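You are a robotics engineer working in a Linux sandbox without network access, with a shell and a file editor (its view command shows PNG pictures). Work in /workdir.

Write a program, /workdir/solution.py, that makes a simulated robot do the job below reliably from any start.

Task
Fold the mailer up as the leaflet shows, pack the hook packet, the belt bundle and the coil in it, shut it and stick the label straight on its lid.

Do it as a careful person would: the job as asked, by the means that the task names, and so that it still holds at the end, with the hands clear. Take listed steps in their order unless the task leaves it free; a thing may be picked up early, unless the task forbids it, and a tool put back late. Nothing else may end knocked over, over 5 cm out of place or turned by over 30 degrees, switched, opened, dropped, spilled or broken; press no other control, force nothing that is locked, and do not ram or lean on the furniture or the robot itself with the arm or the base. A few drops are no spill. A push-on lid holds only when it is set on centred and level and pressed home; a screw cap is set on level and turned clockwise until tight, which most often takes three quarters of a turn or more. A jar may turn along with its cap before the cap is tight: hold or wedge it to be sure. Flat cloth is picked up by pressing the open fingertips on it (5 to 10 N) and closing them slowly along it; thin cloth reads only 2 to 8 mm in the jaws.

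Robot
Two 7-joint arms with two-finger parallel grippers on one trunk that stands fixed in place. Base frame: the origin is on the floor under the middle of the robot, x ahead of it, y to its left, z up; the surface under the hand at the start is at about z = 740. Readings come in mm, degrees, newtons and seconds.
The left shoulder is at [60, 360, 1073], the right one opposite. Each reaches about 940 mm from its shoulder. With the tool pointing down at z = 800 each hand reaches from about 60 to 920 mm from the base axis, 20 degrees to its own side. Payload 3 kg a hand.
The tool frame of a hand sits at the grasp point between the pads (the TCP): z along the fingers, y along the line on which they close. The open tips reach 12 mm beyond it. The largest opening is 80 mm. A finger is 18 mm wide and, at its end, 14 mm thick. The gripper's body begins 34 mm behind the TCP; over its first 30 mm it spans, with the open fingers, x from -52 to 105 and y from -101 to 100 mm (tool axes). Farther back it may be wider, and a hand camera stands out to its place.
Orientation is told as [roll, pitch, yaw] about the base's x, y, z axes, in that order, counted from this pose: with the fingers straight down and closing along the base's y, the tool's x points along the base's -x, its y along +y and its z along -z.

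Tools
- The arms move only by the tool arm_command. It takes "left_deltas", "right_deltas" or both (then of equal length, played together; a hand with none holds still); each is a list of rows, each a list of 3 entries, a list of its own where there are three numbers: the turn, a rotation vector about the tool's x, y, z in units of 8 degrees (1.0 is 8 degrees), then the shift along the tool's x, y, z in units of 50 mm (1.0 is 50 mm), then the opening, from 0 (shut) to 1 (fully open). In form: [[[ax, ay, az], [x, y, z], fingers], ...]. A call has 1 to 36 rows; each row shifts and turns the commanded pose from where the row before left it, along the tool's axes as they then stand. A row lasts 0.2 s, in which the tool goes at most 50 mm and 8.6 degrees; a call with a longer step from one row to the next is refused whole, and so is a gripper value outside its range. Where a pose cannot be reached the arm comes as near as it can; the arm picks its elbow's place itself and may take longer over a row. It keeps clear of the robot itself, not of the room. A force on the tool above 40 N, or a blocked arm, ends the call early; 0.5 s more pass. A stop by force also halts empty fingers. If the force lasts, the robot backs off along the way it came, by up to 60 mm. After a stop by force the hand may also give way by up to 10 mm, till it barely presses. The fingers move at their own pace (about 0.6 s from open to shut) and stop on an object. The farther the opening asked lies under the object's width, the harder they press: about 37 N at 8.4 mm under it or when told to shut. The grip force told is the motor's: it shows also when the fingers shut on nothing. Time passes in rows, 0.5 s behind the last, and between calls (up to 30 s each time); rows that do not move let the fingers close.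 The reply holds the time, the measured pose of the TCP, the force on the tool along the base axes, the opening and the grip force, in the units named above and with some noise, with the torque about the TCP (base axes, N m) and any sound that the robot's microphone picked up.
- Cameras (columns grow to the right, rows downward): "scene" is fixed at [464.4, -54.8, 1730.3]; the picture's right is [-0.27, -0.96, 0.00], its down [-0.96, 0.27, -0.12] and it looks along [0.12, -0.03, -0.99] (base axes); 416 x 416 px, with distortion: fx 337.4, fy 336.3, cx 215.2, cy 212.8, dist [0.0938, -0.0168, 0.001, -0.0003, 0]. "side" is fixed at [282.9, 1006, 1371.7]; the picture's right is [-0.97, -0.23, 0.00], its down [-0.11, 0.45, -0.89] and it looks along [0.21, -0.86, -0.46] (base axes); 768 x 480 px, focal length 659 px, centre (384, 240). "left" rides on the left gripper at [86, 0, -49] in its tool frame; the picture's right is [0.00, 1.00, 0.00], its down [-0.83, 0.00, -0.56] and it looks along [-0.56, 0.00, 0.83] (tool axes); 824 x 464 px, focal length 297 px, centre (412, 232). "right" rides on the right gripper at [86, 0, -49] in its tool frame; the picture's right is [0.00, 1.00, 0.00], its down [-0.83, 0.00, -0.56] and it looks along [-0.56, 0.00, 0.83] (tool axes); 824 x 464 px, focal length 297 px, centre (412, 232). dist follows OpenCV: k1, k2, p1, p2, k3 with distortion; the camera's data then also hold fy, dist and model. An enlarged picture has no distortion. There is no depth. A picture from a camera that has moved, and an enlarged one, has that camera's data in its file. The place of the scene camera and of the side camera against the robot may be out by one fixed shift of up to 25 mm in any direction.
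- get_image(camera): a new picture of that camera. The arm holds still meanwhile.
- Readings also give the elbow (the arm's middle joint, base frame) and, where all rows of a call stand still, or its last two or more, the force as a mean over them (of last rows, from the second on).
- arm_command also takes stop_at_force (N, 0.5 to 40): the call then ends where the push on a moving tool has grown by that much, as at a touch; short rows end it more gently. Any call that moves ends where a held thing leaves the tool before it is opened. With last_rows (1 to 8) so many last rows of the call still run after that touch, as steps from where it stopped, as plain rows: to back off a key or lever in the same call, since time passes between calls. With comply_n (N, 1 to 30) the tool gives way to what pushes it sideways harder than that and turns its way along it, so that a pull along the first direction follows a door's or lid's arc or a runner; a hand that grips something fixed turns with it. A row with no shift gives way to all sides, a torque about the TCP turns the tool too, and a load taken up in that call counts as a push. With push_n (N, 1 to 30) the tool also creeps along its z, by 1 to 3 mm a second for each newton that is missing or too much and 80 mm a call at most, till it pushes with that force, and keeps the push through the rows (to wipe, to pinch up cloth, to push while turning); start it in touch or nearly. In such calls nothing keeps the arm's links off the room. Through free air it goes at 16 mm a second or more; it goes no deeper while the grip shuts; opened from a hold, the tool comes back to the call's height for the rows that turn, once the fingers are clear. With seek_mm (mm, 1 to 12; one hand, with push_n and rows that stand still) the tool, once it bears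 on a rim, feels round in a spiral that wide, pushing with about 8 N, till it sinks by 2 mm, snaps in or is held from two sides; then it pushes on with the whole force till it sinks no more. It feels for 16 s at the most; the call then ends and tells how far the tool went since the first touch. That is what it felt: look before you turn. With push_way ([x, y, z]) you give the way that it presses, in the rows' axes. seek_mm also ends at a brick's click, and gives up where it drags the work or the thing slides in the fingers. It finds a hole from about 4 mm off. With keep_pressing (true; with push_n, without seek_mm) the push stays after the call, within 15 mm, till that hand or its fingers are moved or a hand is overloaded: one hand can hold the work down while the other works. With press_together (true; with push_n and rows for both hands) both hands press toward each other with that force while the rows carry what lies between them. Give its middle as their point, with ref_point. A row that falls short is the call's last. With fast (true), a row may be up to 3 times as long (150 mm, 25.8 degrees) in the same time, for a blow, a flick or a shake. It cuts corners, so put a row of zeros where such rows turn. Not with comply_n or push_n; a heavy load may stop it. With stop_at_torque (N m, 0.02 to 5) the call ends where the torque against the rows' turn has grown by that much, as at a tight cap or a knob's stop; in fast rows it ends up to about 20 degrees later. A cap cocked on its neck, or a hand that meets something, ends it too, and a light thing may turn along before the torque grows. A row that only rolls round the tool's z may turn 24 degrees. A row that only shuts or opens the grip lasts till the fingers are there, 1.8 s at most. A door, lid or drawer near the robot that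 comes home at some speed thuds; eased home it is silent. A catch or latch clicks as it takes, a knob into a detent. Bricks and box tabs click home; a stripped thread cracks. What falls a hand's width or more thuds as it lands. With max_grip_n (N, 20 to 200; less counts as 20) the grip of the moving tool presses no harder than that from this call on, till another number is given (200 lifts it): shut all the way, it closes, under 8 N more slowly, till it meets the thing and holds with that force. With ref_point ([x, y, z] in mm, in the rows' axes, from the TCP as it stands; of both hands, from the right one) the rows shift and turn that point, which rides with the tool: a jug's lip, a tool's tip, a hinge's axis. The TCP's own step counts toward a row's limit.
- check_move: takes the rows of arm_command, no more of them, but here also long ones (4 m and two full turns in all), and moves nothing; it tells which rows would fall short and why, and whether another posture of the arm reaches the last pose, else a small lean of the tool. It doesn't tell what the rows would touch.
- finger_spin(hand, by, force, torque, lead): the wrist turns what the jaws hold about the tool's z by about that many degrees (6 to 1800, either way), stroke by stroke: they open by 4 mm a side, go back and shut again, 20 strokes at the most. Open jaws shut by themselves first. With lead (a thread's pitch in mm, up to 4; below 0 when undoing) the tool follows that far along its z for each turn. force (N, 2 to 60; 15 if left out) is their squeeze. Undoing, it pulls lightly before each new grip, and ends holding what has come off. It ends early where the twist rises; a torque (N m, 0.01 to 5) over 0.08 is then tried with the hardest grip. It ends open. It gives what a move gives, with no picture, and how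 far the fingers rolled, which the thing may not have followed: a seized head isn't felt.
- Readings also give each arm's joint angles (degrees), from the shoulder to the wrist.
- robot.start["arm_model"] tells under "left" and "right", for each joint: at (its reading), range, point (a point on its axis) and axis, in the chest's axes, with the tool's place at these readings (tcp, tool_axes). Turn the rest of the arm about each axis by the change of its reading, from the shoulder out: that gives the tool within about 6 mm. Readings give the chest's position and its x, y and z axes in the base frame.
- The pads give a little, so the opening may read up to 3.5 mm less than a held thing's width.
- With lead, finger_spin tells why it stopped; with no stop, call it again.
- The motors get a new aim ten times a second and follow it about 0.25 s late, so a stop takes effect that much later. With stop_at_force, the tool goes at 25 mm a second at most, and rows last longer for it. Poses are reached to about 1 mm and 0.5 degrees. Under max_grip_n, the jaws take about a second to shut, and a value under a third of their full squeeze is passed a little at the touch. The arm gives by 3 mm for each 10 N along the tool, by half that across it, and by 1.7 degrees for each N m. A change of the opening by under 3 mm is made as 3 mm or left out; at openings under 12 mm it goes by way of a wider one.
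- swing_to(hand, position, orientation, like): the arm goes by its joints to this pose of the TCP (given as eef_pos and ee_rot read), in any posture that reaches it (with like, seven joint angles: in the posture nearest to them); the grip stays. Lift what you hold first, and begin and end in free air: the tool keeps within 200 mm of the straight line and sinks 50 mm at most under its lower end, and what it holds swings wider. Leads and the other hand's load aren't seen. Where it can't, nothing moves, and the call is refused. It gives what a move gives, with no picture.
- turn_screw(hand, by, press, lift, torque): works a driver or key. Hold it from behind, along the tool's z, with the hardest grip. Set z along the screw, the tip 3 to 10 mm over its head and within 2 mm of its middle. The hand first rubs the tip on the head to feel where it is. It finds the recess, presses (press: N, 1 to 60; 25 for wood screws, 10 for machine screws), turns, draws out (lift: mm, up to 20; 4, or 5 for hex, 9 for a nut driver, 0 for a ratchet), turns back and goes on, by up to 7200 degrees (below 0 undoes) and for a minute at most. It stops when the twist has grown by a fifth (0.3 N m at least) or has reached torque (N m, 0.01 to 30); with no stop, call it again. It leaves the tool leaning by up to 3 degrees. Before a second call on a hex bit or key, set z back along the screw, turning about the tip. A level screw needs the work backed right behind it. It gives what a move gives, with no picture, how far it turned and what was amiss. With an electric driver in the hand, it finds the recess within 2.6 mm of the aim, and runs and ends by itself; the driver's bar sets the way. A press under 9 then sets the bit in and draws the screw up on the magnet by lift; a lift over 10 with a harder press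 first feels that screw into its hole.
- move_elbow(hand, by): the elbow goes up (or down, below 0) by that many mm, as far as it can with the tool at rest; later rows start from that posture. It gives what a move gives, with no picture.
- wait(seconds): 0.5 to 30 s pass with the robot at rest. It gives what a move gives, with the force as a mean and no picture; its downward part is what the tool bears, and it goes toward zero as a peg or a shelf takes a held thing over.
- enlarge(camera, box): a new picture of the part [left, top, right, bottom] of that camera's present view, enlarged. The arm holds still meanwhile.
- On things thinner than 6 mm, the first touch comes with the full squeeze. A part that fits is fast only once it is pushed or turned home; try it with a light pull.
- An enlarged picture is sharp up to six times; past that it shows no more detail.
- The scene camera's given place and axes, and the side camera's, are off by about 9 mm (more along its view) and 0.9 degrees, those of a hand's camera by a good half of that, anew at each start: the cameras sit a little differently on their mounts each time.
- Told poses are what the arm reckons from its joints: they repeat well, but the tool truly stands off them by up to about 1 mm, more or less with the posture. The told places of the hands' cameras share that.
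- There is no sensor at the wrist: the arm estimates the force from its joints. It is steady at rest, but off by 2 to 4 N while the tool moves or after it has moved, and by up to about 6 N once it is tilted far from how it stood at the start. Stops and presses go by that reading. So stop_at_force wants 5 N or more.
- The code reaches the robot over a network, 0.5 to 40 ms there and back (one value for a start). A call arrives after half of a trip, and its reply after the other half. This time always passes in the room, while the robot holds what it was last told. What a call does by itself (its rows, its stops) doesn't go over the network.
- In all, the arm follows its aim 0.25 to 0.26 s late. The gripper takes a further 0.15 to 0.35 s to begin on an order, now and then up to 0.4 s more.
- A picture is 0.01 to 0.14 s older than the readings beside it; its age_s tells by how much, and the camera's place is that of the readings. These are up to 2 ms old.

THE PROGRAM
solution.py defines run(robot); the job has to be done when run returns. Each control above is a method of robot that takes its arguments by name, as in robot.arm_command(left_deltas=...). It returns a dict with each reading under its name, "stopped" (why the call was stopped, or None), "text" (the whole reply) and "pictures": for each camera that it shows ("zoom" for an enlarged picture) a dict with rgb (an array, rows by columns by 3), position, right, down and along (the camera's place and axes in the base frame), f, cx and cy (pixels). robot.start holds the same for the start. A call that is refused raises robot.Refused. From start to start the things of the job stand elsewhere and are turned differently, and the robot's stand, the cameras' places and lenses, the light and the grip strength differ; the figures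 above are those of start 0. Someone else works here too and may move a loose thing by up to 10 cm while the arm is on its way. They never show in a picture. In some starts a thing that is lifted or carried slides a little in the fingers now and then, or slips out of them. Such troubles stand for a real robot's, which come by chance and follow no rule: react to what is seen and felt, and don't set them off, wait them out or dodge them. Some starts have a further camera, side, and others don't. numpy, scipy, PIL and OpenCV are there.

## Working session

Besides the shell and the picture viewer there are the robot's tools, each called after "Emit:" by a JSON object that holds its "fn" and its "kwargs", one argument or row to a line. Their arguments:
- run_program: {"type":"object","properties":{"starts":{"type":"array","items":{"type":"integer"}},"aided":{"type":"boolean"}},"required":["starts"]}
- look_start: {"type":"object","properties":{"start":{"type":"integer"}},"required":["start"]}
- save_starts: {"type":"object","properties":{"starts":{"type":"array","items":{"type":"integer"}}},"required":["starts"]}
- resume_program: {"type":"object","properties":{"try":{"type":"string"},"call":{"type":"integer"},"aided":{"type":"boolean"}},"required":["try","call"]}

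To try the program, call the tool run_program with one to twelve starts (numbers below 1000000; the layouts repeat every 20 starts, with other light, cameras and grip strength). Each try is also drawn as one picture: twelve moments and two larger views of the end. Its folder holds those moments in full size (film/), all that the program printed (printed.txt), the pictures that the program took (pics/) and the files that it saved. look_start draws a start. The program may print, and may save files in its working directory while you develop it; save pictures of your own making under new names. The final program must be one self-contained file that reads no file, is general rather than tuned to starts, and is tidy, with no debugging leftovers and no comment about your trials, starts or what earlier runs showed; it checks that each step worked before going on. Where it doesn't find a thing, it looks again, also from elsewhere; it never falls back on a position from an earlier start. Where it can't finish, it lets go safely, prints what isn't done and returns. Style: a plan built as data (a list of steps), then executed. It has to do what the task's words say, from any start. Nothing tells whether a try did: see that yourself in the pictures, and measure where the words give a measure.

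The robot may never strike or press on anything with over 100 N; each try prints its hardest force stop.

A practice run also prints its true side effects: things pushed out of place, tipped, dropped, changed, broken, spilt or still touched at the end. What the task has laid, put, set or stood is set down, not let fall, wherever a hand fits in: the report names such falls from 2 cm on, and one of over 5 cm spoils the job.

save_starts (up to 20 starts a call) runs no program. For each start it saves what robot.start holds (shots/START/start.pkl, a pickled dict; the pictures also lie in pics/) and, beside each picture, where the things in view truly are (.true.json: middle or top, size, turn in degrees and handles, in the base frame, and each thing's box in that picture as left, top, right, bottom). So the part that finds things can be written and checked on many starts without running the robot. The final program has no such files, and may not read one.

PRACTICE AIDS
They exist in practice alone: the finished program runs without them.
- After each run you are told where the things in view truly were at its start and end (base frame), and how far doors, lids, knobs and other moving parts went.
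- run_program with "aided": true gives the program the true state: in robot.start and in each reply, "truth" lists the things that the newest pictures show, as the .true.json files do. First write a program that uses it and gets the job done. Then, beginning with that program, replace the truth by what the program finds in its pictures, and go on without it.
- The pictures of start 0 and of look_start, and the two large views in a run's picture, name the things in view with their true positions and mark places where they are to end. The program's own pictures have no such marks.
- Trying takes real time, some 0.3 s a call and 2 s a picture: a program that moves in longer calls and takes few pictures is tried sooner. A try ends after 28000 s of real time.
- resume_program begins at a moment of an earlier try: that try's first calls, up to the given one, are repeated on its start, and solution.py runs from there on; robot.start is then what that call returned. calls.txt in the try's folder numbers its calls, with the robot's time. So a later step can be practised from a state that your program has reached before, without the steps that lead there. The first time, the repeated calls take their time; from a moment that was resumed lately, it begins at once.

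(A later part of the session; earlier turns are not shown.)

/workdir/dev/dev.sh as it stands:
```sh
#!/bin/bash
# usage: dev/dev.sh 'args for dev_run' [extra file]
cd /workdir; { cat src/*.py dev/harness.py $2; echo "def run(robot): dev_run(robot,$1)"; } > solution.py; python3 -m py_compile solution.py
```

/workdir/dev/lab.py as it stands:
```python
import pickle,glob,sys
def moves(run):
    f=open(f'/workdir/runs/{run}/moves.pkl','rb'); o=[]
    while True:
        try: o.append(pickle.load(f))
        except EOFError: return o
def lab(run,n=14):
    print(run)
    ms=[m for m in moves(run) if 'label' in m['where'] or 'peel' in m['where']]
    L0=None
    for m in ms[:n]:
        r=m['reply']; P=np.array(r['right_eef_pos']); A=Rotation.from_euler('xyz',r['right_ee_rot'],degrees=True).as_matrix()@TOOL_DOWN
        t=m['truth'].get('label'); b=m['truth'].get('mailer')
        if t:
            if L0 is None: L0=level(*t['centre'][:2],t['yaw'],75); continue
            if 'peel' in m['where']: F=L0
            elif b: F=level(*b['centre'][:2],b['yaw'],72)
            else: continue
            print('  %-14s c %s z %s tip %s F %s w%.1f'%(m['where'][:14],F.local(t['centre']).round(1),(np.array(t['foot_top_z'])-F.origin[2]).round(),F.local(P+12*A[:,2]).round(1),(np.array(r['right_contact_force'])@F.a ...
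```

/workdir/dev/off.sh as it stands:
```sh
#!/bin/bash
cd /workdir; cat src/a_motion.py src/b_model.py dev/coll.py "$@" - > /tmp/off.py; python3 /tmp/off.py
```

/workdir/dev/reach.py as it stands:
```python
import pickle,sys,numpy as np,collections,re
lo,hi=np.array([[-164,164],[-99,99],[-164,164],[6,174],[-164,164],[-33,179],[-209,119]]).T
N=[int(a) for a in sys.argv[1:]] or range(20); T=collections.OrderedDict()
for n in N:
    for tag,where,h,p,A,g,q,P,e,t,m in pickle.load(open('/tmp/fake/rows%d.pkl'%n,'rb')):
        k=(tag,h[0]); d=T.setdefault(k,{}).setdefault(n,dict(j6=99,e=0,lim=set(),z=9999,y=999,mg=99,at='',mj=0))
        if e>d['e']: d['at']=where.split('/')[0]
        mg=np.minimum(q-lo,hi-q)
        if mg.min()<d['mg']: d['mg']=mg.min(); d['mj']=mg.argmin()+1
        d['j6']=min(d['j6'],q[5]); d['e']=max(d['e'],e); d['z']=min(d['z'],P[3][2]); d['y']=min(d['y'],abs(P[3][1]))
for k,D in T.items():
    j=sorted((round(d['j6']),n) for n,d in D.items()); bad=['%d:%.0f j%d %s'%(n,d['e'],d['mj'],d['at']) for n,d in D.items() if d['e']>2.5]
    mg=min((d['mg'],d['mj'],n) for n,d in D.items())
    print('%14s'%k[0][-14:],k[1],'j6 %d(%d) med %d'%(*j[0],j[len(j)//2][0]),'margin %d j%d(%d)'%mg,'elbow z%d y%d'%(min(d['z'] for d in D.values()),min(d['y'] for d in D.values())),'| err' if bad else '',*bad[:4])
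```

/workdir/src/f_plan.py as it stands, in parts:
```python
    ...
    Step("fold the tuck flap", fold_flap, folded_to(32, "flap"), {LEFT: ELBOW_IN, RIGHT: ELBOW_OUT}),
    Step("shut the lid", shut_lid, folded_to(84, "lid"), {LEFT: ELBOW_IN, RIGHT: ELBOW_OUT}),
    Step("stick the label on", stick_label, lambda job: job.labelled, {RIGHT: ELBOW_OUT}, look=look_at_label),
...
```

```bash
cd /workdir; sed -i 's/folded_to(84, "lid")/folded_to(82, "lid")/' src/f_plan.py; (python3 dev/fake.py 2 9 2>&1 | tail -8) & (python3 dev/fake.py 14 15 2>&1 | tail -8); wait; python3 dev/reach.py 2 9 14 15 2>&1 | tail -30;  dev/dev.sh 'truth_folds=False'
```

```text
(0, 0, 0)
ok to step 16
2 robot time 746 spot (np.int64(460), -10)
(0, 0, 0)
ok to step 16
9 robot time 743 spot (np.int64(460), -10)
(0, 0, 0)
ok to step 16
14 robot time 776 spot (np.int64(460), -10)
(0, 0, 0)
ok to step 16
15 robot time 734 spot (np.int64(460), -10)
e bench's edge l j6 -5(14) med 1 margin 2 j4(14) elbow z1265 y242 
e bench's edge r j6 5(2) med 13 margin 14 j4(2) elbow z1197 y181 
 front wall up l j6 -3(2) med 12 margin 14 j4(2) elbow z1228 y249 
 front wall up r j6 13(15) med 24 margin 24 j4(15) elbow z1151 y119 
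e back wall up r j6 41(15) med 42 margin 24 j4(15) elbow z1196 y237 
e back wall up l j6 55(15) med 59 margin 22 j4(15) elbow z1134 y324 
e left ears in r j6 38(2) med 41 margin 20 j4(15) elbow z1169 y340 
e left ears in l j6 38(14) med 41 margin 14 j4(9) elbow z1123 y37 
 right ears in l j6 48(14) med 52 margin 11 j4(9) elbow z1108 y597 
 right ears in r j6 25(9) med 31 margin 27 j4(15) elbow z1142 y42 
the right wall l j6 42(15) med 52 margin 11 j4(9) elbow z1083 y597 
the right wall r j6 15(2) med 19 margin 23 j4(15) elbow z1270 y152 
 the left wall r j6 30(2) med 33 margin 27 j4(15) elbow z1155 y340 
 the left wall l j6 11(9) med 15 margin 20 j4(9) elbow z1334 y266 
he belt bundle l j6 45(14) med 62 margin 6 j2(9) elbow z1051 y483 
he belt bundle r j6 66(9) med 71 margin 35 j2(15) elbow z1233 y503 
 pack the coil l j6 58(14) med 61 margin 3 j4(15) elbow z1099 y473 
 pack the coil r j6 66(9) med 71 margin 35 j2(15) elbow z1233 y503 
he hook packet l j6 53(15) med 69 margin 6 j2(9) elbow z1079 y474 
he hook packet r j6 66(9) med 71 margin 35 j2(15) elbow z1233 y503 
e left wing in r j6 33(9) med 40 margin 24 j4(9) elbow z1169 y340 
e left wing in l j6 50(2) med 50 margin 34 j4(15) elbow z1301 y321 
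 right wing in l j6 42(2) med 42 margin 13 j1(15) elbow z1067 y83 
 right wing in r j6 50(2) med 50 margin 33 j4(15) elbow z1318 y324 
 the tuck flap l j6 42(2) med 42 margin 13 j1(15) elbow z1067 y83 
 the tuck flap r j6 51(2) med 51 margin 30 j2(15) elbow z1205 y409 
  shut the lid l j6 42(2) med 42 margin 11 j4(15) elbow z1067 y90 
  shut the lid r j6 52(2) med 52 margin 27 j4(15) elbow z1154 y365 
k the label on l j6 67(2) med 67 margin 28 j4(15) elbow z1340 y174 
k the label on r j6 46(15) med 47 margin 12 j4(9) elbow z1192 y312 
```

Emit:
{"fn": "run_program", "kwargs": {
  "starts": [22,29,34,35],
  "aided": true
}}

```text
start 22: the program ran to its end; ended at 369 s after 149 calls; force stops 0; side effects: none; picture: runs/079_start22/film.png
truly, at the start (base frame, mm): mailer middle [483.0, 18.0, 741.0], turned -113.0 degrees; hook packet middle [561.0, 451.0, 748.0], turned 102.0 degrees; mailer inside top [487.0, 16.0, 743.0], turned -113.0 degrees; belt bundle middle [370.0, 338.0, 748.0], turned -117.0 degrees; coil middle [482.0, 321.0, 748.0], turned 93.0 degrees; label middle [527.0, -330.0, 815.0], turned -123.0 degrees; mailer right outer wall middle [429.0, -109.0, 741.0], turned to -0.0 degrees (shut 90.0, open 0.0); mailer right back ear middle [514.0, -130.0, 741.0], turned to 0.0 degrees (shut 90.0, open 0.0); mailer right wall top middle [414.0, -144.0, 741.0], turned to 0.0 degrees (shut 90.0, open 0.0); mailer back wall middle [565.0, -17.0, 741.0], turned to -0.0 degrees (shut 90.0, open 0.0); mailer right front ear middle [354.0, -62.0, 741.0], turned to -0.0 degrees (shut 90.0, open 0.0); mailer right inner wall middle [399.0, -178.0, 741.0], turned to 0.0 degrees (shut 90.0, open 0.0); mailer right lid wing middle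 [598.0, -159.0, 741.0], turned to 0.0 degrees (shut 90.0, open 0.0); mailer front wall middle [402.0, 53.0, 741.0], turned to 0.0 degrees (shut 90.0, open 0.0); mailer lid middle [644.0, -51.0, 741.0], turned to -0.0 degrees (shut 90.0, open 0.0); mailer left back ear middle [612.0, 98.0, 741.0], turned to 0.0 degrees (shut 90.0, open 0.0)
truly, at the end (base frame, mm): mailer middle [482.0, 170.0, 741.0], turned -90.0 degrees; hook packet middle [620.0, 492.0, 748.0], turned 102.0 degrees; mailer inside top [486.0, 170.0, 743.0], turned -90.0 degrees; belt bundle middle [370.0, 490.0, 748.0], turned -117.0 degrees; coil middle [480.0, 490.0, 748.0], turned 93.0 degrees; label middle [527.0, -330.0, 815.0], turned -123.0 degrees; mailer left lid wing middle [578.0, 288.0, 850.0], turned to 3.4 degrees (shut 90.0, open 0.0); mailer right lid wing middle [580.0, 53.0, 849.0], turned to 1.2 degrees (shut 90.0, open 0.0); mailer tuck flap middle [635.0, 171.0, 912.0], turned to -0.1 degrees (shut 90.0, open 0.0); mailer left back ear middle [516.0, 271.0, 778.0], turned to 88.2 degrees (shut 90.0, open 0.0); mailer right back ear middle [556.0, 52.0, 772.0], turned to -38.0 degrees (shut 90.0, open 0.0); mailer lid middle [580.0, 171.0, 849.0], turned to -33.2 degrees (shut 90.0, open 0.0); mailer left front ear middle [441.0, 268.0, 780.0], turned to 94.8 degrees (shut 90.0, open 0.0); mailer left inner wall middle [481.0, 383.0, 742.0], turned to -0.1 degrees (shut 90.0, open 0.0); mailer right inner wall middle [483.0, -43.0, 741.0], turned to 0.4 degrees (shut 90.0, open 0.0); mailer right front ear middle [419.0, 46.0, 773.0], turned to 0.1 degrees (shut 90.0, open 0.0)
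truly, parts that move: mailer right outer wall turns from 90 (shut) to 0 (open) degrees: -0 at the start, -5.4 to 2.4 on the way, 0 at the end; mailer right back ear turns from 90 (shut) to 0 (open) degrees: 0 at the start, -68.2 to 0.7 on the way, -38 at the end; mailer right wall top turns from 90 (shut) to 0 (open) degrees: 0 at the start, -0.7 to 5.2 on the way, -0.5 at the end; mailer back wall turns from 90 (shut) to 0 (open) degrees: -0 at the start, -0.7 to 91.5 on the way, 82 at the end; mailer right front ear turns from 90 (shut) to 0 (open) degrees: -0 at the start, -0 to 0.2 on the way, 0.1 at the end; mailer right inner wall turns from 90 (shut) to 0 (open) degrees: 0 at the start, 0 to 4.1 on the way, 0.4 at the end; mailer right lid wing turns from 90 (shut) to 0 (open) degrees: 0 at the start, 0 to 1.3 on the way, 1.2 at the end; mailer front wall turns from 90 (shut) to 0 (open) degrees: 0 at the start, 0 to 125.6 on the way, 73.9 at the end
Trouble at 'fold the right ears in': stopped in row 11 (left hand): the arm was blocked (arm near the robot's body); the commanded pose is now the measured one
Trouble at 'fold the right ears in': stopped in row 11 (left hand): the arm was blocked (arm near the robot's body); the commanded pose is now the measured one
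Trouble at 'fold the right ears in': stopped in row 11 (left hand): the arm was blocked (arm near the robot's body); the commanded pose is now the measured one
GAVE UP at fold the right ears in : the check does not hold

start 29: the program ran to its end; ended at 894 s after 359 calls; force stops 1, the hardest at 40 N; side effects: none; picture: runs/079_start29/film.png
truly, at the start (base frame, mm): mailer middle [485.0, 62.0, 741.0], turned -72.0 degrees; hook packet middle [373.0, 372.0, 748.0], turned -75.0 degrees; mailer inside top [489.0, 63.0, 743.0], turned -72.0 degrees; belt bundle middle [370.0, 476.0, 748.0], turned 135.0 degrees; coil middle [577.0, 380.0, 748.0], turned -95.0 degrees; label middle [460.0, -316.0, 815.0], turned -93.0 degrees; mailer right wall top middle [540.0, -105.0, 741.0], turned to 0.0 degrees (shut 90.0, open 0.0); mailer right inner wall middle [552.0, -140.0, 741.0], turned to 0.0 degrees (shut 90.0, open 0.0); mailer right outer wall middle [528.0, -69.0, 741.0], turned to -0.0 degrees (shut 90.0, open 0.0); mailer right back ear middle [607.0, -28.0, 741.0], turned to 0.0 degrees (shut 90.0, open 0.0); mailer right front ear middle [441.0, -83.0, 741.0], turned to -0.0 degrees (shut 90.0, open 0.0); mailer left inner wall middle [417.0, 264.0, 741.0], turned to 0.0 degrees (shut 90.0, open 0.0); mailer right lid wing middle [688.0, 6.0, 741.0], turned to 0.0 degrees (shut 90.0, open 0.0); mailer left wall top middle [429.0, 229.0, 741.0], turned to 0.0 degrees (shut 90.0, open 0.0); mailer back wall middle [569.0, 90.0, 741.0], turned to -0.0 degrees (shut 90.0, open 0.0); label feeder middle [498.0, -318.0, 777.0], turned -93.0 degrees
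truly, at the end (base frame, mm): mailer middle [460.0, -10.0, 741.0], turned -90.0 degrees; hook packet middle [462.0, -13.0, 751.0], turned 0.0 degrees; mailer inside top [464.0, -10.0, 743.0], turned -90.0 degrees; belt bundle middle [461.0, -69.0, 751.0], turned -180.0 degrees; coil middle [461.0, 43.0, 751.0], turned -50.0 degrees; label middle [462.0, -30.0, 810.0], turned -90.0 degrees; mailer lid middle [461.0, -10.0, 808.0], turned to 91.5 degrees (shut 90.0, open 0.0); mailer right wall top middle [460.0, -110.0, 811.0], turned to 83.6 degrees (shut 90.0, open 0.0); mailer left wall top middle [460.0, 90.0, 811.0], turned to 87.0 degrees (shut 90.0, open 0.0); mailer right lid wing middle [462.0, -101.0, 783.0], turned to 93.0 degrees (shut 90.0, open 0.0); mailer back wall middle [514.0, -10.0, 776.0], turned to 91.0 degrees (shut 90.0, open 0.0); mailer front wall middle [406.0, -10.0, 776.0], turned to 89.3 degrees (shut 90.0, open 0.0); mailer tuck flap middle [409.0, -10.0, 775.0], turned to 88.1 degrees (shut 90.0, open 0.0); mailer right inner wall middle [460.0, -107.0, 777.0], turned to 95.8 degrees (shut 90.0, open 0.0); mailer right outer wall middle [460.0, -114.0, 776.0], turned to 89.6 degrees (shut 90.0, open 0.0); mailer right back ear middle [490.0, -110.0, 774.0], turned to 89.5 degrees (shut 90.0, open 0.0)
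truly, parts that move: mailer right wall top turns from 90 (shut) to 0 (open) degrees: 0 at the start, -0.6 to 99.2 on the way, 83.6 at the end; mailer right inner wall turns from 90 (shut) to 0 (open) degrees: 0 at the start, 0 to 108.9 on the way, 95.8 at the end; mailer right outer wall turns from 90 (shut) to 0 (open) degrees: -0 at the start, -6.5 to 90.3 on the way, 89.6 at the end; mailer right back ear turns from 90 (shut) to 0 (open) degrees: 0 at the start, -67.1 to 147.5 on the way, 89.5 at the end; mailer right front ear turns from 90 (shut) to 0 (open) degrees: -0 at the start, -0.4 to 162.6 on the way, 89.5 at the end; mailer left inner wall turns from 90 (shut) to 0 (open) degrees: 0 at the start, -0.1 to 104.3 on the way, 92.4 at the end; mailer right lid wing turns from 90 (shut) to 0 (open) degrees: 0 at the start, 0 to 161.9 on the way, 93 at the end; mailer left wall top turns from 90 (shut) to 0 (open) degrees: 0 at the start, -0.1 to 99.1 on the way, 87 at the end
ok to step 16

start 34: the program ran to its end; ended at 976 s after 400 calls; force stops 0; side effects: none; picture: runs/079_start34/film.png
truly, at the start (base frame, mm): mailer middle [604.0, -7.0, 741.0], turned 156.0 degrees; hook packet middle [704.0, 199.0, 748.0], turned -134.0 degrees; mailer inside top [602.0, -11.0, 743.0], turned 156.0 degrees; belt bundle middle [597.0, 343.0, 748.0], turned 29.0 degrees; coil middle [433.0, 246.0, 748.0], turned 62.0 degrees; label middle [431.0, -437.0, 815.0], turned -127.0 degrees; mailer lid middle [532.0, -168.0, 741.0], turned to -0.0 degrees (shut 90.0, open 0.0); mailer left lid wing middle [640.0, -215.0, 741.0], turned to 0.0 degrees (shut 90.0, open 0.0); mailer tuck flap middle [499.0, -244.0, 741.0], turned to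 -0.0 degrees (shut 90.0, open 0.0); mailer right front ear middle [526.0, 122.0, 741.0], turned to -0.0 degrees (shut 90.0, open 0.0); mailer back wall middle [568.0, -88.0, 741.0], turned to -0.0 degrees (shut 90.0, open 0.0); mailer left back ear middle [681.0, -137.0, 741.0], turned to 0.0 degrees (shut 90.0, open 0.0); mailer right lid wing middle [425.0, -120.0, 741.0], turned to 0.0 degrees (shut 90.0, open 0.0); mailer front wall middle [639.0, 73.0, 741.0], turned to 0.0 degrees (shut 90.0, open 0.0); mailer right back ear middle [455.0, -37.0, 741.0], turned to 0.0 degrees (shut 90.0, open 0.0); mailer right outer wall middle [477.0, 49.0, 741.0], turned to -0.0 degrees (shut 90.0, open 0.0)
truly, at the end (base frame, mm): mailer middle [462.0, -13.0, 741.0], turned -92.0 degrees; hook packet middle [462.0, -16.0, 751.0], turned -2.0 degrees; mailer inside top [466.0, -14.0, 743.0], turned -92.0 degrees; belt bundle middle [461.0, -71.0, 751.0], turned 74.0 degrees; coil middle [465.0, 42.0, 751.0], turned 103.0 degrees; label middle [474.0, -31.0, 811.0], turned -82.0 degrees; mailer lid middle [462.0, -13.0, 808.0], turned to 91.5 degrees (shut 90.0, open 0.0); mailer right wall top middle [458.0, -113.0, 811.0], turned to 81.6 degrees (shut 90.0, open 0.0); mailer left wall top middle [466.0, 87.0, 811.0], turned to 87.2 degrees (shut 90.0, open 0.0); mailer back wall middle [515.0, -16.0, 776.0], turned to 91.0 degrees (shut 90.0, open 0.0); mailer front wall middle [408.0, -11.0, 776.0], turned to 89.3 degrees (shut 90.0, open 0.0); mailer tuck flap middle [411.0, -11.0, 775.0], turned to 88.1 degrees (shut 90.0, open 0.0); mailer right lid wing middle [460.0, -103.0, 783.0], turned to 94.3 degrees (shut 90.0, open 0.0); mailer left lid wing middle [467.0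, 77.0, 783.0], turned to 94.4 degrees (shut 90.0, open 0.0); mailer right inner wall middle [458.0, -110.0, 778.0], turned to 97.7 degrees (shut 90.0, open 0.0); mailer left inner wall middle [466.0, 83.0, 777.0], turned to 92.2 degrees (shut 90.0, open 0.0)
truly, parts that move: mailer lid turns from 90 (shut) to 0 (open) degrees: -0 at the start, -41.2 to 91.5 on the way, 91.5 at the end; mailer left lid wing turns from 90 (shut) to 0 (open) degrees: 0 at the start, -1.6 to 160.8 on the way, 94.4 at the end; mailer tuck flap turns from 90 (shut) to 0 (open) degrees: -0 at the start, -0.5 to 118.5 on the way, 88.1 at the end; mailer right front ear turns from 90 (shut) to 0 (open) degrees: -0 at the start, -0 to 161.2 on the way, 89.5 at the end; mailer back wall turns from 90 (shut) to 0 (open) degrees: -0 at the start, -1.3 to 92.6 on the way, 91 at the end; mailer left back ear turns from 90 (shut) to 0 (open) degrees: 0 at the start, -63.9 to 151 on the way, 89.5 at the end; mailer right lid wing turns from 90 (shut) to 0 (open) degrees: 0 at the start, 0 to 160.5 on the way, 94.3 at the end; mailer front wall turns from 90 (shut) to 0 (open) degrees: 0 at the start, 0 to 125.1 on the way, 89.3 at the end
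Trouble at 'stick the label on': there is no label on the feeder
Trouble at 'stick the label on': there is no label on the feeder
GAVE UP at stick the label on : the check does not hold

start 35: the program ran to its end; ended at 948 s after 393 calls; force stops 0; side effects: none; picture: runs/079_start35/film.png
truly, at the start (base frame, mm): mailer middle [463.0, 67.0, 741.0], turned -157.0 degrees; hook packet middle [408.0, 275.0, 748.0], turned 156.0 degrees; mailer inside top [465.0, 64.0, 743.0], turned -157.0 degrees; belt bundle middle [312.0, 233.0, 748.0], turned -6.0 degrees; coil middle [306.0, 413.0, 748.0], turned 140.0 degrees; label middle [587.0, -323.0, 815.0], turned -126.0 degrees; mailer lid middle [531.0, -94.0, 741.0], turned to -0.0 degrees (shut 90.0, open 0.0); mailer left front ear middle [544.0, 196.0, 741.0], turned to -0.0 degrees (shut 90.0, open 0.0); mailer tuck flap middle [563.0, -171.0, 741.0], turned to -0.0 degrees (shut 90.0, open 0.0); mailer left lid wing middle [639.0, -49.0, 741.0], turned to 0.0 degrees (shut 90.0, open 0.0); mailer back wall middle [497.0, -14.0, 741.0], turned to -0.0 degrees (shut 90.0, open 0.0); mailer left back ear middle [611.0, 35.0, 741.0], turned to 0.0 degrees (shut 90.0, open 0.0); mailer right lid wing middle [422.0, -139.0, 741.0], turned to 0.0 degrees (shut 90.0, open 0.0); mailer front wall middle [429.0, 149.0, 741.0], turned to 0.0 degrees (shut 90.0, open 0.0); mailer right back ear middle [382.0, -61.0, 741.0], turned to 0.0 degrees (shut 90.0, open 0.0); mailer left wall top middle [625.0, 135.0, 741.0], turned to 0.0 degrees (shut 90.0, open 0.0)
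truly, at the end (base frame, mm): mailer middle [467.0, -11.0, 741.0], turned -92.0 degrees; hook packet middle [466.0, -15.0, 751.0], turned 177.0 degrees; mailer inside top [471.0, -11.0, 743.0], turned -92.0 degrees; belt bundle middle [465.0, -70.0, 751.0], turned 36.0 degrees; coil middle [470.0, 43.0, 751.0], turned -177.0 degrees; label middle [470.0, -31.0, 810.0], turned -92.0 degrees; mailer lid middle [467.0, -11.0, 808.0], turned to 91.5 degrees (shut 90.0, open 0.0); mailer right wall top middle [463.0, -111.0, 811.0], turned to 83.7 degrees (shut 90.0, open 0.0); mailer left wall top middle [471.0, 89.0, 811.0], turned to 85.2 degrees (shut 90.0, open 0.0); mailer right lid wing middle [465.0, -101.0, 783.0], turned to 94.1 degrees (shut 90.0, open 0.0); mailer back wall middle [520.0, -13.0, 776.0], turned to 91.0 degrees (shut 90.0, open 0.0); mailer front wall middle [412.0, -8.0, 776.0], turned to 89.3 degrees (shut 90.0, open 0.0); mailer tuck flap middle [415.0, -9.0, 775.0], turned to 88.1 degrees (shut 90.0, open 0.0); mailer right inner wall middle [463.0, -107.0, 777.0], turned to 95.6 degrees (shut 90.0, open 0.0); mailer right outer wall middle [462.0, -114.0, 776.0], turned to 89.6 degrees (shut 90.0, open 0.0); mailer right front ear middle [432.0, -109.0, 775.0], turned to 89.5 degrees (shut 90.0, open 0.0)
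truly, parts that move: mailer lid turns from 90 (shut) to 0 (open) degrees: -0 at the start, -40.9 to 91.5 on the way, 91.5 at the end; mailer left front ear turns from 90 (shut) to 0 (open) degrees: -0 at the start, -0 to 164.2 on the way, 89.5 at the end; mailer tuck flap turns from 90 (shut) to 0 (open) degrees: -0 at the start, -0.4 to 119.7 on the way, 88.1 at the end; mailer left lid wing turns from 90 (shut) to 0 (open) degrees: 0 at the start, -1.9 to 160 on the way, 93.9 at the end; mailer back wall turns from 90 (shut) to 0 (open) degrees: -0 at the start, -0.7 to 91.7 on the way, 91 at the end; mailer left back ear turns from 90 (shut) to 0 (open) degrees: 0 at the start, -66.9 to 149.3 on the way, 89.5 at the end; mailer right lid wing turns from 90 (shut) to 0 (open) degrees: 0 at the start, -0.1 to 160.6 on the way, 94.1 at the end; mailer front wall turns from 90 (shut) to 0 (open) degrees: 0 at the start, 0 to 125.4 on the way, 89.3 at the end
ok to step 16
```

```bash
cd /workdir; dev/L 079_start22 5 40 200 | sed -n '1,8p;20,36p'; grep -E "^edge" runs/079_start*/log.txt | cut -c1-90; dev/off.sh dev/lab.py <<'E'
for run in ('079_start29','079_start34','079_start35'): lab(run,13)
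E
```

```text
== 5 fold the left ears in
103 250.8  L[1,-1,1] w80.0 >415,173,741 y-88 t0 
104 251.8  R[0,0,1] w79.8 J[-60,54,104,132,-49,62,-20] >415,173,741 y-88 t0 
105 254.9 take:317/hold_front R[-1,0,2] w49.8 J[-6,48,58,131,-104,36,37] >415,173,741 y-88 t0 ba=91
106 257.8 take:318/hold_front R[-1,-1,4] w2.8 J[-6,48,58,131,-105,36,37] >414,173,742 y-88 t0 
107 260.2 hold_front:1299/fold_ears R[-2,1,1] w2.8 J[-14,60,61,120,-74,37,2] >479,172,742 y-90 t0 fr=90 ba=87
108 261.5 bear_down:312/hold_front R[-2,-1,13] w2.8 m5 J[-14,60,60,120,-74,37,2] >480,172,741 y-90 t0 
109 269.0 hook_back_ear:1325/fold_ears L[1,-1,0] w70.0 J[0,33,-7,127,70,59,23] R[-2,0,12] w2.8 m5 J[-14,59,60,120,-74,36,2] >480,172,741 y-90 t0 
121 311.9 leave:327/fold_ears R[0,0,1] w29.8 m5 J[-14,59,60,120,-74,36,3] >481,171,742 y-90 t0 fr=78
122 313.2 leave:328/fold_ears R[0,0,0] w29.8 J[-22,54,69,125,-67,40,-1] >482,170,741 y-90 t0 fr=74
123 316.9 views:880/look L[0,0,-1] w80.0 R[-1,1,2] w80.0 J[-54,51,97,123,-47,62,-26] >482,170,741 y-90 t0 
LOOK True [0.95] 3.4s at [481.2, 168.5, -89.7] off [-0.8, -1.5, 0.3] tilt 0 | fr 72/74 ba 82/? li -34/-33 Lfe 90/95 Lbe 74/88 | true fr=74 ba=82 li=-33 Lw=3 Lfe=95 Lbe=88 Rbe=-38
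   J [[15, -13, -23, 136, 10, 58, -103], [-54, 51, 97, 123, -47, 62, -26]]
== 6 fold the right ears in
126 327.5  R[0,1,2] w80.0 J[118,28,-95,123,47,63,-90] >482,170,741 y-90 t0 
127 332.2  L[2,0,-1] w80.0 J[-100,68,108,132,-51,79,-56] >482,170,741 y-90 t0 
128 335.8 take:317/hold_front L[1,0,0] w50.0 m58 J[-94,17,92,169,-43,8,-50] >482,170,741 y-90 t0  stopped in row 11 (left hand): the arm was blocked (arm near the robot's body)
!! Trouble at 'fold the right ears in': stopped in row 11 (left hand): the arm was blocked (arm near the robot's body)
129 337.7 let_go:931 L[0,0,0] w80.0 J[-94,17,92,169,-43,8,-50] >482,170,741 y-90 t0 
130 339.9 let_go:933 L[0,0,-1] w80.0 J[-123,54,129,166,-40,50,-49] >482,170,741 y-90 t0 
131 342.0 views:880/look L[1,-1,-1] w80.0 J[-109,45,108,134,-32,65,-70] R[0,1,2] w80.0 J[118,28,-95,123,47,63,-90] >482,170,741 y-90 t0 
LOOK True [0.96] 1.1s at [481.2, 168.4, -89.6] off [-0.8, -1.6, 0.4] tilt 0 |  | true fr=74 ba=82 li=-33 Lw=3 Lfe=95 Lbe=88 Rbe=-38
   J [[-109, 45, 108, 134, -32, 65, -70], [118, 28, -95, 123, 47, 63, -90]]
134 344.1  R[0,2,2] w80.0 J[118,28,-95,123,47,63,-90] >482,170,741 y-90 t0 
135 345.5  L[0,0,0] w80.0 J[-100,68,107,132,-50,79,-57] >482,170,741 y-90 t0 
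runs/079_start22/log.txt:edge 221.25 back 722.5 spot (np.int64(480), 170) mount {-1: [4.1,
runs/079_start29/log.txt:edge 271.25 back 745.0 spot (np.int64(480), 190) mount {-1: [4.4,
runs/079_start34/log.txt:edge 318.75 back 817.5 spot (np.int64(480), 70) mount {-1: [-2.1,
runs/079_start35/log.txt:edge 223.75 back 737.5 spot (np.int64(480), 60) mount {-1: [-4.5,
079_start29
  views:880/peel c [ 0.   0.  -0.3] z [-1.  1.] tip [ 19.3  -1.1 106.7] F [-1.  2. -1.] w77.9 d 120.4 0 
  peel_label:156 c [ 0.   0.  -0.3] z [-1.  1.] tip [  5.8 -24.3  35.4] F [-1. -1.  2.] w63.9 d 54.0 0 
  peel_label:156 c [-0.4  8.  13.7] z [-0. 28.] tip [ 5.1  8.  25. ] F [-2. -2.  0.] w63.9 d 21.5 0 
  peel_label:156 c [-1.4  7.9 13.7] z [-0. 27.] tip [  5.  -20.3   9.8] F [-2.  1.  0.] w0.3 d 33.9 1 
  peel_label:156 c [-0.4 45.  86.7] z [ 47. 128.] tip [  5.8  34.9 110.7] F [-2. -1. -1.] w0.3 d 36.9 65 
  stick_label:16 c [240.4  49.4 103.7] z [ 59. 149.] tip [246.6  49.4 129.1] F [-2. -1.  1.] w0.3 d 36.3 90 [457.0, -12.0]
  hover:907/stic c [20.4 17.7 73.7] z [ 40. 108.] tip [26.1  1.5 94.1] F [-0.  0. -0.] w0.3 d 36.9 51 [457.0, -12.0]
  lay_label:1586 c [20.7 16.4 11.7] z [-3. 27.] tip [ 27.2 -12.4   8. ] F [ 1. -1.  4.] w0.3 d 28.5 3 [458.0, -11.0]
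  lay_label:1588 c [20.  16.  16.7] z [-2. 35.] tip [27.7 -1.8  5.7] F [-1. -1. -1.] w24.1 d 16.7 11 [459.0, -11.0]
  lay_label:1589 c [20.  16.  14.7] z [-2. 31.] tip [27.6 -1.9  4.4] F [ 4. -2. 16.] w24.1 d 16.9 8 [459.0, -11.0]
  lay_label:1590 c [20.   1.  -1.3] z [-3.  1.] tip [ 26.  -23.    5.2] F [-2.  5. 10.] w64.3 d 28.8 3 [462.0, -10.0]
  lay_label:1591 c [20.   2.  -2.3] z [-4.  1.] tip [ 28.1 -23.9  50.1] F [-1. -1. -1.] w63.9 d 67.9 3 [460.0, -10.0]
079_start34
  views:880/peel c [ 0.   0.  -0.3] z [-1.  1.] tip [ 19.6  -0.7 106.5] F [-1.  3.  0.] w78.0 d 120.3 0 
  peel_label:156 c [ 0.   0.  -0.3] z [-1.  1.] tip [  5.8 -24.3  35.9] F [-0.  1.  0.] w64.0 d 54.4 0 
  peel_label:156 c [ 0.4  7.8 13.7] z [-0. 27.] tip [ 6.   7.4 24.5] F [-3.  1. -1.] w64.0 d 21.1 0 
  peel_label:156 c [ 0.6  4.2 15.7] z [-0. 33.] tip [  5.7 -20.6  10.4] F [-1.  5. -1.] w0.5 d 30.2 10 
  peel_label:156 c [ 0.3 42.8 91.7] z [ 51. 132.] tip [  5.5  35.2 110.2] F [-1.  2. -3.] w0.5 d 30.8 65 
  stick_label:16 c [239.5  47.4 108.7] z [ 64. 154.] tip [244.8  46.8 129. ] F [4. 2. 0.] w0.5 d 31.2 90 [457.0, -14.0]
  hover:907/stic c [19.6 11.7 77.7] z [ 43. 112.] tip [24.8 -0.3 94.3] F [ 1.  2. -1.] w0.5 d 31.2 51 [457.0, -14.0]
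  lay_label:1586 c [19.5 14.7 14.7] z [-2. 32.] tip [ 24.5 -14.5   6.6] F [1. 1. 0.] w0.5 d 28.1 6 [459.0, -14.0]
  lay_label:1588 c [15.3 21.5 10.7] z [-3. 25.] tip [24.3 -4.7  5.3] F [ 2.  1. -0.] w24.4 d 26.0 3 [461.0, -15.0]
  lay_label:1589 c [15.3 21.5 10.7] z [-3. 25.] tip [23.8 -4.8  3.8] F [ 6.  1. 13.] w24.2 d 25.8 3 [461.0, -15.0]
  lay_label:1590 c [17.5 13.6 -1.3] z [-3.  1.] tip [ 24.6 -24.8   5.4] F [ 0.  6. 11.] w64.7 d 41.4 3 [463.0, -13.0]
  lay_label:1591 c [17.6 12.6 -1.3] z [-4.  1.] tip [ 25.4 -26.4  49.2] F [-0.  1. -1.] w64.5 d 72.1 3 [462.0, -14.0]
079_start35
  views:880/peel c [ 0.   0.  -0.3] z [-1.  1.] tip [ 19.4   1.4 106.4] F [ 1. -0.  1.] w78.4 d 120.2 0 
  peel_label:156 c [ 0.   0.  -0.3] z [-1.  1.] tip [ -0.4 -21.9  34.8] F [ 0. -1.  2.] w64.4 d 53.3 0 
  peel_label:156 c [-0.4 10.8 14.7] z [-0. 30.] tip [-0.3 10.9 23.7] F [ 0. -2.  4.] w64.4 d 20.3 0 
  peel_label:156 c [ 0.1  5.  17.7] z [-0. 35.] tip [ -0.4 -17.9   8.6] F [ 0. -1.  2.] w0.4 d 28.5 15 
  peel_label:156 c [-0.3 43.  94.7] z [ 54. 136.] tip [ -0.6  37.5 109.3] F [ 1. -1.  3.] w0.4 d 27.6 66 
  stick_label:16 c [241.4  49.5 112.7] z [ 68. 158.] tip [241.5  49.7 128.2] F [ 0.  1. -0.] w0.4 d 27.5 90 [459.0, -11.0]
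  hover:907/stic c [20.6 10.7 80.7] z [ 46. 115.] tip [20.4  1.7 93.8] F [ 1. -0.  1.] w0.4 d 27.8 51 [459.0, -11.0]
  lay_label:1586 c [19.5 14.7 16.7] z [-2. 35.] tip [ 19.9 -15.    5.9] F [ 1. -1.  0.] w0.4 d 28.5 12 [462.0, -12.0]
  lay_label:1588 c [19.5 14.7 17.7] z [-1. 37.] tip [20.3 -4.8  5.1] F [ 1.  1. -0.] w24.4 d 18.3 20 [464.0, -12.0]
  lay_label:1589 c [19.5 15.7 13.7] z [-1. 30.] tip [20.  -5.1  1.2] F [ 6.  1. 11.] w24.2 d 19.6 3 [464.0, -12.0]
  lay_label:1590 c [19.9  3.7 -1.3] z [-4.  1.] tip [ 19.6 -25.6   2.8] F [0. 3. 8.] w64.6 d 32.5 1 [467.0, -11.0]
  lay_label:1591 c [19.8  4.7 -2.3] z [-4. -0.] tip [ 21.1 -26.9  48.6] F [ 1.  1. -0.] w64.1 d 69.8 3 [466.0, -11.0]
```

```bash
cd /workdir; dev/L 079_start34 16 32 170 | grep -v "^   J"; grep -h -B3 -A3 "40 N" runs/079_start29/log.txt | cut -c1-220; grep -h "LABEL_ON" runs/079_start*/log.txt
```

```text
== 16 stick the label on
348 867.3  R[5,3,1] w78.0 J[-86,62,109,137,-49,70,-39] >457,-14,741 y-92 t0 
349 869.2 stick_label:1604 L[0,1,-2] w80.1 J[126,28,-140,139,41,77,-126] >457,-14,741 y-92 t0 
350 871.7 views:880/peel_label R[3,-1,0] w78.0 J[-120,57,104,153,-64,71,-20] >457,-14,741 y-92 t0 
352 876.1 peel_label:1563/stick_label R[1,0,0] w64.0 J[-96,29,95,160,-85,66,22] >457,-14,741 y-92 t0 
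353 881.2 peel_label:1564/stick_label R[2,2,-1] w64.0 J[-89,28,84,155,-88,63,20] >457,-14,741 y-92 t0 
354 885.7 peel_label:1565/stick_label R[5,-2,-1] w0.5 J[-86,28,83,158,-88,62,25] >457,-14,741 y-92 t0 
355 889.1 peel_label:1566/stick_label R[3,-1,-3] w0.5 J[-109,34,108,153,-79,71,7] >457,-14,741 y-92 t0 
357 893.3 stick_label:1606 R[2,-4,0] w0.5 J[-68,32,93,135,-55,76,-29] >457,-14,741 y-92 t0 
358 895.5 hover:907/stick_label R[2,-1,-1] w0.5 J[-8,27,66,132,-81,78,30] >457,-14,741 y-92 t0 
LOOK True [0.94] 0.9s at [455.1, -15.3, -92.7] off [-1.9, -1.3, -0.7] tilt 0 |  | true fr=89 ba=91 li=91 fl=88 Lw=94 Lfe=90 Lbe=90 Lo=90 Lt=87 Li=92 Rw=94 Rfe=90 Rbe=90 R
360 903.7 lay_label:1586/stick_label R[1,-1,0] w0.5 J[-13,52,64,115,-56,80,-8] >459,-14,741 y-92 t0 
361 905.9 lay_label:1588/stick_label R[0,-2,0] w24.4 J[-13,53,63,113,-57,81,-9] >461,-15,741 y-92 t0 
362 907.6 lay_label:1589/stick_label R[1,-6,13] w24.2 m5 J[-13,52,63,113,-57,81,-8] >461,-15,741 y-92 t0 
363 912.1 lay_label:1590/stick_label R[6,-1,11] w64.7 m6 J[-13,51,64,116,-57,80,-6] >463,-13,741 y-92 t0 
364 913.2 lay_label:1591/stick_label R[1,0,-1] w64.5 J[-17,48,69,116,-53,83,-8] >462,-14,741 y-92 t0 
365 918.4 dab_label:1598/stick_label R[5,1,0] w20.3 J[-22,41,57,125,-53,44,75] >462,-14,741 y-92 t0 
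366 920.9 dab_label:1598/stick_label R[3,0,-1] w20.3 J[-22,40,58,127,-54,43,76] >462,-14,741 y-92 t0 
367 923.4 dab_label:1598/stick_label R[2,0,-1] w20.3 J[-22,39,58,130,-54,42,77] >462,-14,741 y-92 t0 
368 925.9 dab_label:1598/stick_label R[4,0,0] w20.3 J[-23,38,60,132,-54,41,79] >462,-13,741 y-92 t0 
369 928.5 dab_label:1598/stick_label R[4,1,1] w20.3 J[-23,36,60,134,-54,40,80] >462,-13,741 y-92 t0 
370 931.0 dab_label:1598/stick_label R[1,0,0] w20.3 J[-23,36,61,136,-54,39,82] >462,-13,741 y-92 t0 
371 932.5 dab_label:1599/stick_label R[2,1,1] w79.6 J[-37,31,77,132,-42,49,71] >462,-13,741 y-92 t0 
372 936.2 views:880/look L[0,2,-1] w80.1 J[129,31,-120,137,45,66,-106] R[1,0,0] w79.6 J[-85,67,109,137,-53,74,-36] >462,-13,741 y-92 t0 
LOOK True [0.8] 0.9s at [460.6, -13.3, -92.4] off [-1.4, -0.3, -0.4] tilt 0 |  | true fr=89 ba=91 li=92 fl=88 Lw=94 Lfe=90 Lbe=90 Lo=90 Lt=87 Li=92 Rw=94 Rfe=90 Rbe=90 Ro
375 939.7 views:880/look_at_label R[3,-2,0] w79.6 J[-28,41,82,117,-50,83,-12] >462,-13,741 y-92 t0 
LABEL_ON [-2.8384353  12.49246041 10.61317737]
377 940.7  R[3,-1,0] w79.6 J[-28,42,82,117,-50,84,-11] >462,-13,741 y-92 t0 
378 942.6 stick_label:1604 L[1,0,-2] w80.1 J[125,27,-140,139,41,76,-126] >462,-13,741 y-92 t0 
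379 945.9 views:880/peel_label R[2,1,1] w79.6 J[-119,62,104,153,-66,75,-18] >462,-13,741 y-92 t0 
193 511.0 fold_side:1429 L[-2,0,6] w23.1 m2 R[0,-4,9] w2.7 m6 J[-11,62,61,117,-75,38,3] >480,192,741 y-90 t0 
194 512.1 fold_side:1431 R[1,0,-2] w2.7 J[-11,62,61,117,-74,38,3] >480,192,742 y-90 t0 
195 513.6 lock_side:1403/fold_side L[0,0,4] w15.0 >479,192,741 y-90 t0 Lfe=90 Lt=74 Li=97
196 514.5 lock_side:1403/fold_side L[-1,-2,1] w9.2 m2 >480,192,742 y-90 t0 Lt=76 Li=104 stopped in row 2 (right hand): the force on the tool passed its limit at 40 N (the readings are from after the stop); the commanded 
197 516.5 lock_side:1403/fold_side L[2,3,-1] w9.2 m2 R[-2,-3,0] w2.7 J[-12,62,61,117,-74,39,3] >480,191,742 y-90 t0 
198 518.0 lock_side:1408/fold_side L[-4,3,22] w9.2 m8 >480,191,741 y-90 t0 Lt=81 Li=100 heard: click, click
199 519.5 lock_side:1408/fold_side L[-2,6,26] w9.2 m10 >480,191,741 y-90 t0 
LABEL_ON [-0.30826241 -0.42023217  0.43609403]
LABEL_ON [-2.8384353  12.49246041 10.61317737]
LABEL_ON [-2.6327032  12.66470153 10.65325375]
LABEL_ON [-2.6373666  12.38593932 10.66977643]
LABEL_ON [-0.39146354  3.27840586  0.39395901]
```

```bash
cd /workdir; for r in 079_start29 078_start11 079_start34 079_start35 078_start8; do echo $r; dev/L $r 6 7 150 | tail -6; done; dev/L 079_start22 6 22 150 | tail -11; sed -n 1,60p dev/tr.py
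```

```text
079_start29
125 321.8  R[1,2,-1] w79.9 J[116,28,-91,120,47,63,-88] >482,190,741 y-90 t0 
126 327.4  L[0,0,0] w79.9 J[-102,68,107,131,-50,80,-59] >482,190,741 y-90 t0 
127 332.0 take:317/hold_front L[0,-1,1] w50.0 J[-35,23,42,170,3,-25,-92] >482,190,741 y-90 t0 
128 334.9 take:318/hold_front L[0,-1,1] w2.7 J[-35,23,42,170,3,-25,-92] >483,190,742 y-90 t0 
129 336.8 hold_front:1299/fold_ears L[1,-2,-1] w2.7 J[-48,19,54,160,-1,7,-86] >480,190,742 y-90 t0 fr=90
130 338.1 bear_down:312/hold_front L[-1,-3,17] w2.7 m5 J[-48,19,53,160,-1,8,-86] >480,191,742 y-90 t0 
078_start11
159 405.4  R[1,-1,0] w80.0 J[116,28,-92,121,48,63,-88] >482,190,741 y-89 t0 
160 410.8  L[1,0,1] w79.5 J[-102,68,107,131,-50,80,-59] >482,190,741 y-89 t0 
161 415.1 take:317/hold_front L[0,1,0] w49.6 J[-29,20,33,169,-10,-24,-81] >482,190,741 y-89 t0 
162 418.1 take:318/hold_front L[0,1,0] w2.6 J[-28,20,33,169,-10,-24,-81] >482,191,742 y-89 t0 
163 420.0 hold_front:1273/fold_ears L[0,-1,3] w2.6 J[-53,21,54,160,-18,7,-73] >482,191,742 y-90 t0 fr=89
164 421.3 bear_down:312/hold_front L[-3,2,23] w2.6 m6 J[-53,22,54,160,-18,7,-73] >482,191,742 y-90 t0 
079_start34
139 365.0  R[4,0,0] w79.8 J[123,28,-108,130,46,64,-100] >482,68,741 y-89 t0 
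140 368.3  L[1,0,-2] w80.1 J[-91,63,108,134,-49,73,-46] >482,68,741 y-89 t0 
141 371.4 take:317/hold_front L[1,0,0] w49.9 J[-60,58,68,152,-120,38,14] >482,68,741 y-89 t0 
142 374.3 take:318/hold_front L[2,0,0] w2.9 J[-60,58,68,152,-120,38,14] >481,68,741 y-89 t0 fr=72
143 376.3 hold_front:1299/fold_ears L[-1,0,-1] w2.9 J[-60,60,68,146,-85,39,-13] >480,70,742 y-90 t0 fr=90
144 377.6 bear_down:312/hold_front L[-2,3,16] w2.9 m5 J[-60,60,68,146,-85,38,-13] >480,70,742 y-90 t0 
079_start35
153 367.0  R[0,-2,-1] w80.0 J[123,28,-110,131,46,64,-101] >482,59,741 y-90 t0 
154 370.2  L[1,-2,-1] w80.0 J[-89,63,107,134,-49,73,-45] >482,59,741 y-90 t0 
155 373.3 take:317/hold_front L[-1,-2,0] w50.1 J[-59,59,68,151,-119,39,14] >482,59,741 y-90 t0 
156 376.2 take:318/hold_front L[-1,-2,0] w2.9 J[-59,59,68,151,-119,39,14] >482,59,742 y-89 t0 
157 378.1 hold_front:1299/fold_ears L[-2,0,-1] w2.9 J[-58,60,68,145,-84,39,-12] >480,61,742 y-90 t0 fr=90
158 379.4 bear_down:312/hold_front L[-3,2,13] w2.9 m5 J[-58,60,68,145,-85,39,-12] >480,61,742 y-90 t0 
078_start8
144 386.2  R[-2,-1,0] w80.0 >482,0,741 y-90 t0 
145 390.5  L[1,0,2] w79.8 J[-81,61,106,133,-49,70,-39] >482,0,741 y-90 t0 
146 393.6 take:317/hold_front L[-1,-1,2] w50.0 J[-44,55,66,145,-114,37,20] >482,0,741 y-90 t0 
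147 396.6 take:318/hold_front L[-1,-1,2] w2.7 J[-44,55,66,145,-114,37,20] >482,0,741 y-90 t0 fr=73
148 398.5 hold_front:1273/fold_ears L[-1,-1,2] w2.7 J[-46,59,67,140,-84,37,-5] >481,1,742 y-90 t0 fr=89
149 399.9 bear_down:312/hold_front L[-2,1,16] w2.7 m5 J[-46,59,67,140,-84,37,-5] >481,1,741 y-90 t0 
135 345.5  L[0,0,0] w80.0 J[-100,68,107,132,-50,79,-57] >482,170,741 y-90 t0 
136 349.2 take:317/hold_front L[0,-1,0] w50.0 m56 J[-91,16,90,169,-42,5,-52] >482,170,741 y-90 t0  stopped in row 11 (left hand): the arm was blocked 
!! Trouble at 'fold the right ears in': stopped in row 11 (left hand): the arm was blocked (arm near the robot's body)
137 351.1 let_go:931 L[0,-2,0] w80.0 J[-91,16,90,169,-42,5,-52] >482,170,741 y-90 t0 
138 353.3 let_go:933 L[1,0,-1] w80.0 J[-124,53,130,166,-40,49,-49] >482,170,741 y-90 t0 
139 355.4 views:880/look L[1,0,-2] w80.0 J[-109,44,108,134,-31,65,-71] R[0,0,1] w80.0 J[118,28,-95,123,47,63,-90] >482,170,741 y-90 t0 
LOOK True [0.96] 0.9s at [481.0, 168.5, -89.6] off [-1.0, -1.5, 0.4] tilt 0 |  | true fr=74 ba=82 li=-33 Lw=3 Lfe=95 Lbe=88 Rbe=-38
   J [[-109, 44, 108, 134, -31, 65, -71], [118, 28, -95, 123, 47, 63, -90]]
142 357.3  R[0,0,1] w80.0 J[118,28,-95,123,47,63,-90] >482,170,741 y-90 t0 
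143 358.7  L[0,0,-1] w80.0 J[-100,68,107,132,-51,79,-56] >482,170,741 y-90 t0 
144 362.3 take:317/hold_front L[0,-1,0] w50.0 m59 J[-94,18,93,168,-44,9,-50] >482,170,741 y-90 t0  stopped in row 11 (left hand): the arm was blocked 
import pickle,sys,re,numpy as np
n,h,pat=sys.argv[1:4]; k=int(sys.argv[4]) if len(sys.argv)>4 else 1000
I=lambda v:str(np.round(v).astype(int).tolist()).replace(' ','')
R=[r for r in pickle.load(open('/tmp/fake/rows%s.pkl'%n,'rb')) if r[2][0]==h and re.search(pat,r[0])]; c=0
for i,(tag,where,h,p,A,g,q,P,e,t,m) in enumerate(R):
    c+=1
    if i==0 or i+1==len(R) or R[i+1][1]!=where or c>=k:
        c=0; print(where[:26],I(p),'cam%d lean%d'%(np.degrees(np.arctan2(A[1,0],A[0,0])),np.degrees(np.arccos(min(1,-A[2,2])))),I(q),'elb',I(P[3]),'e%.0f'%e if e>2 else '')
```

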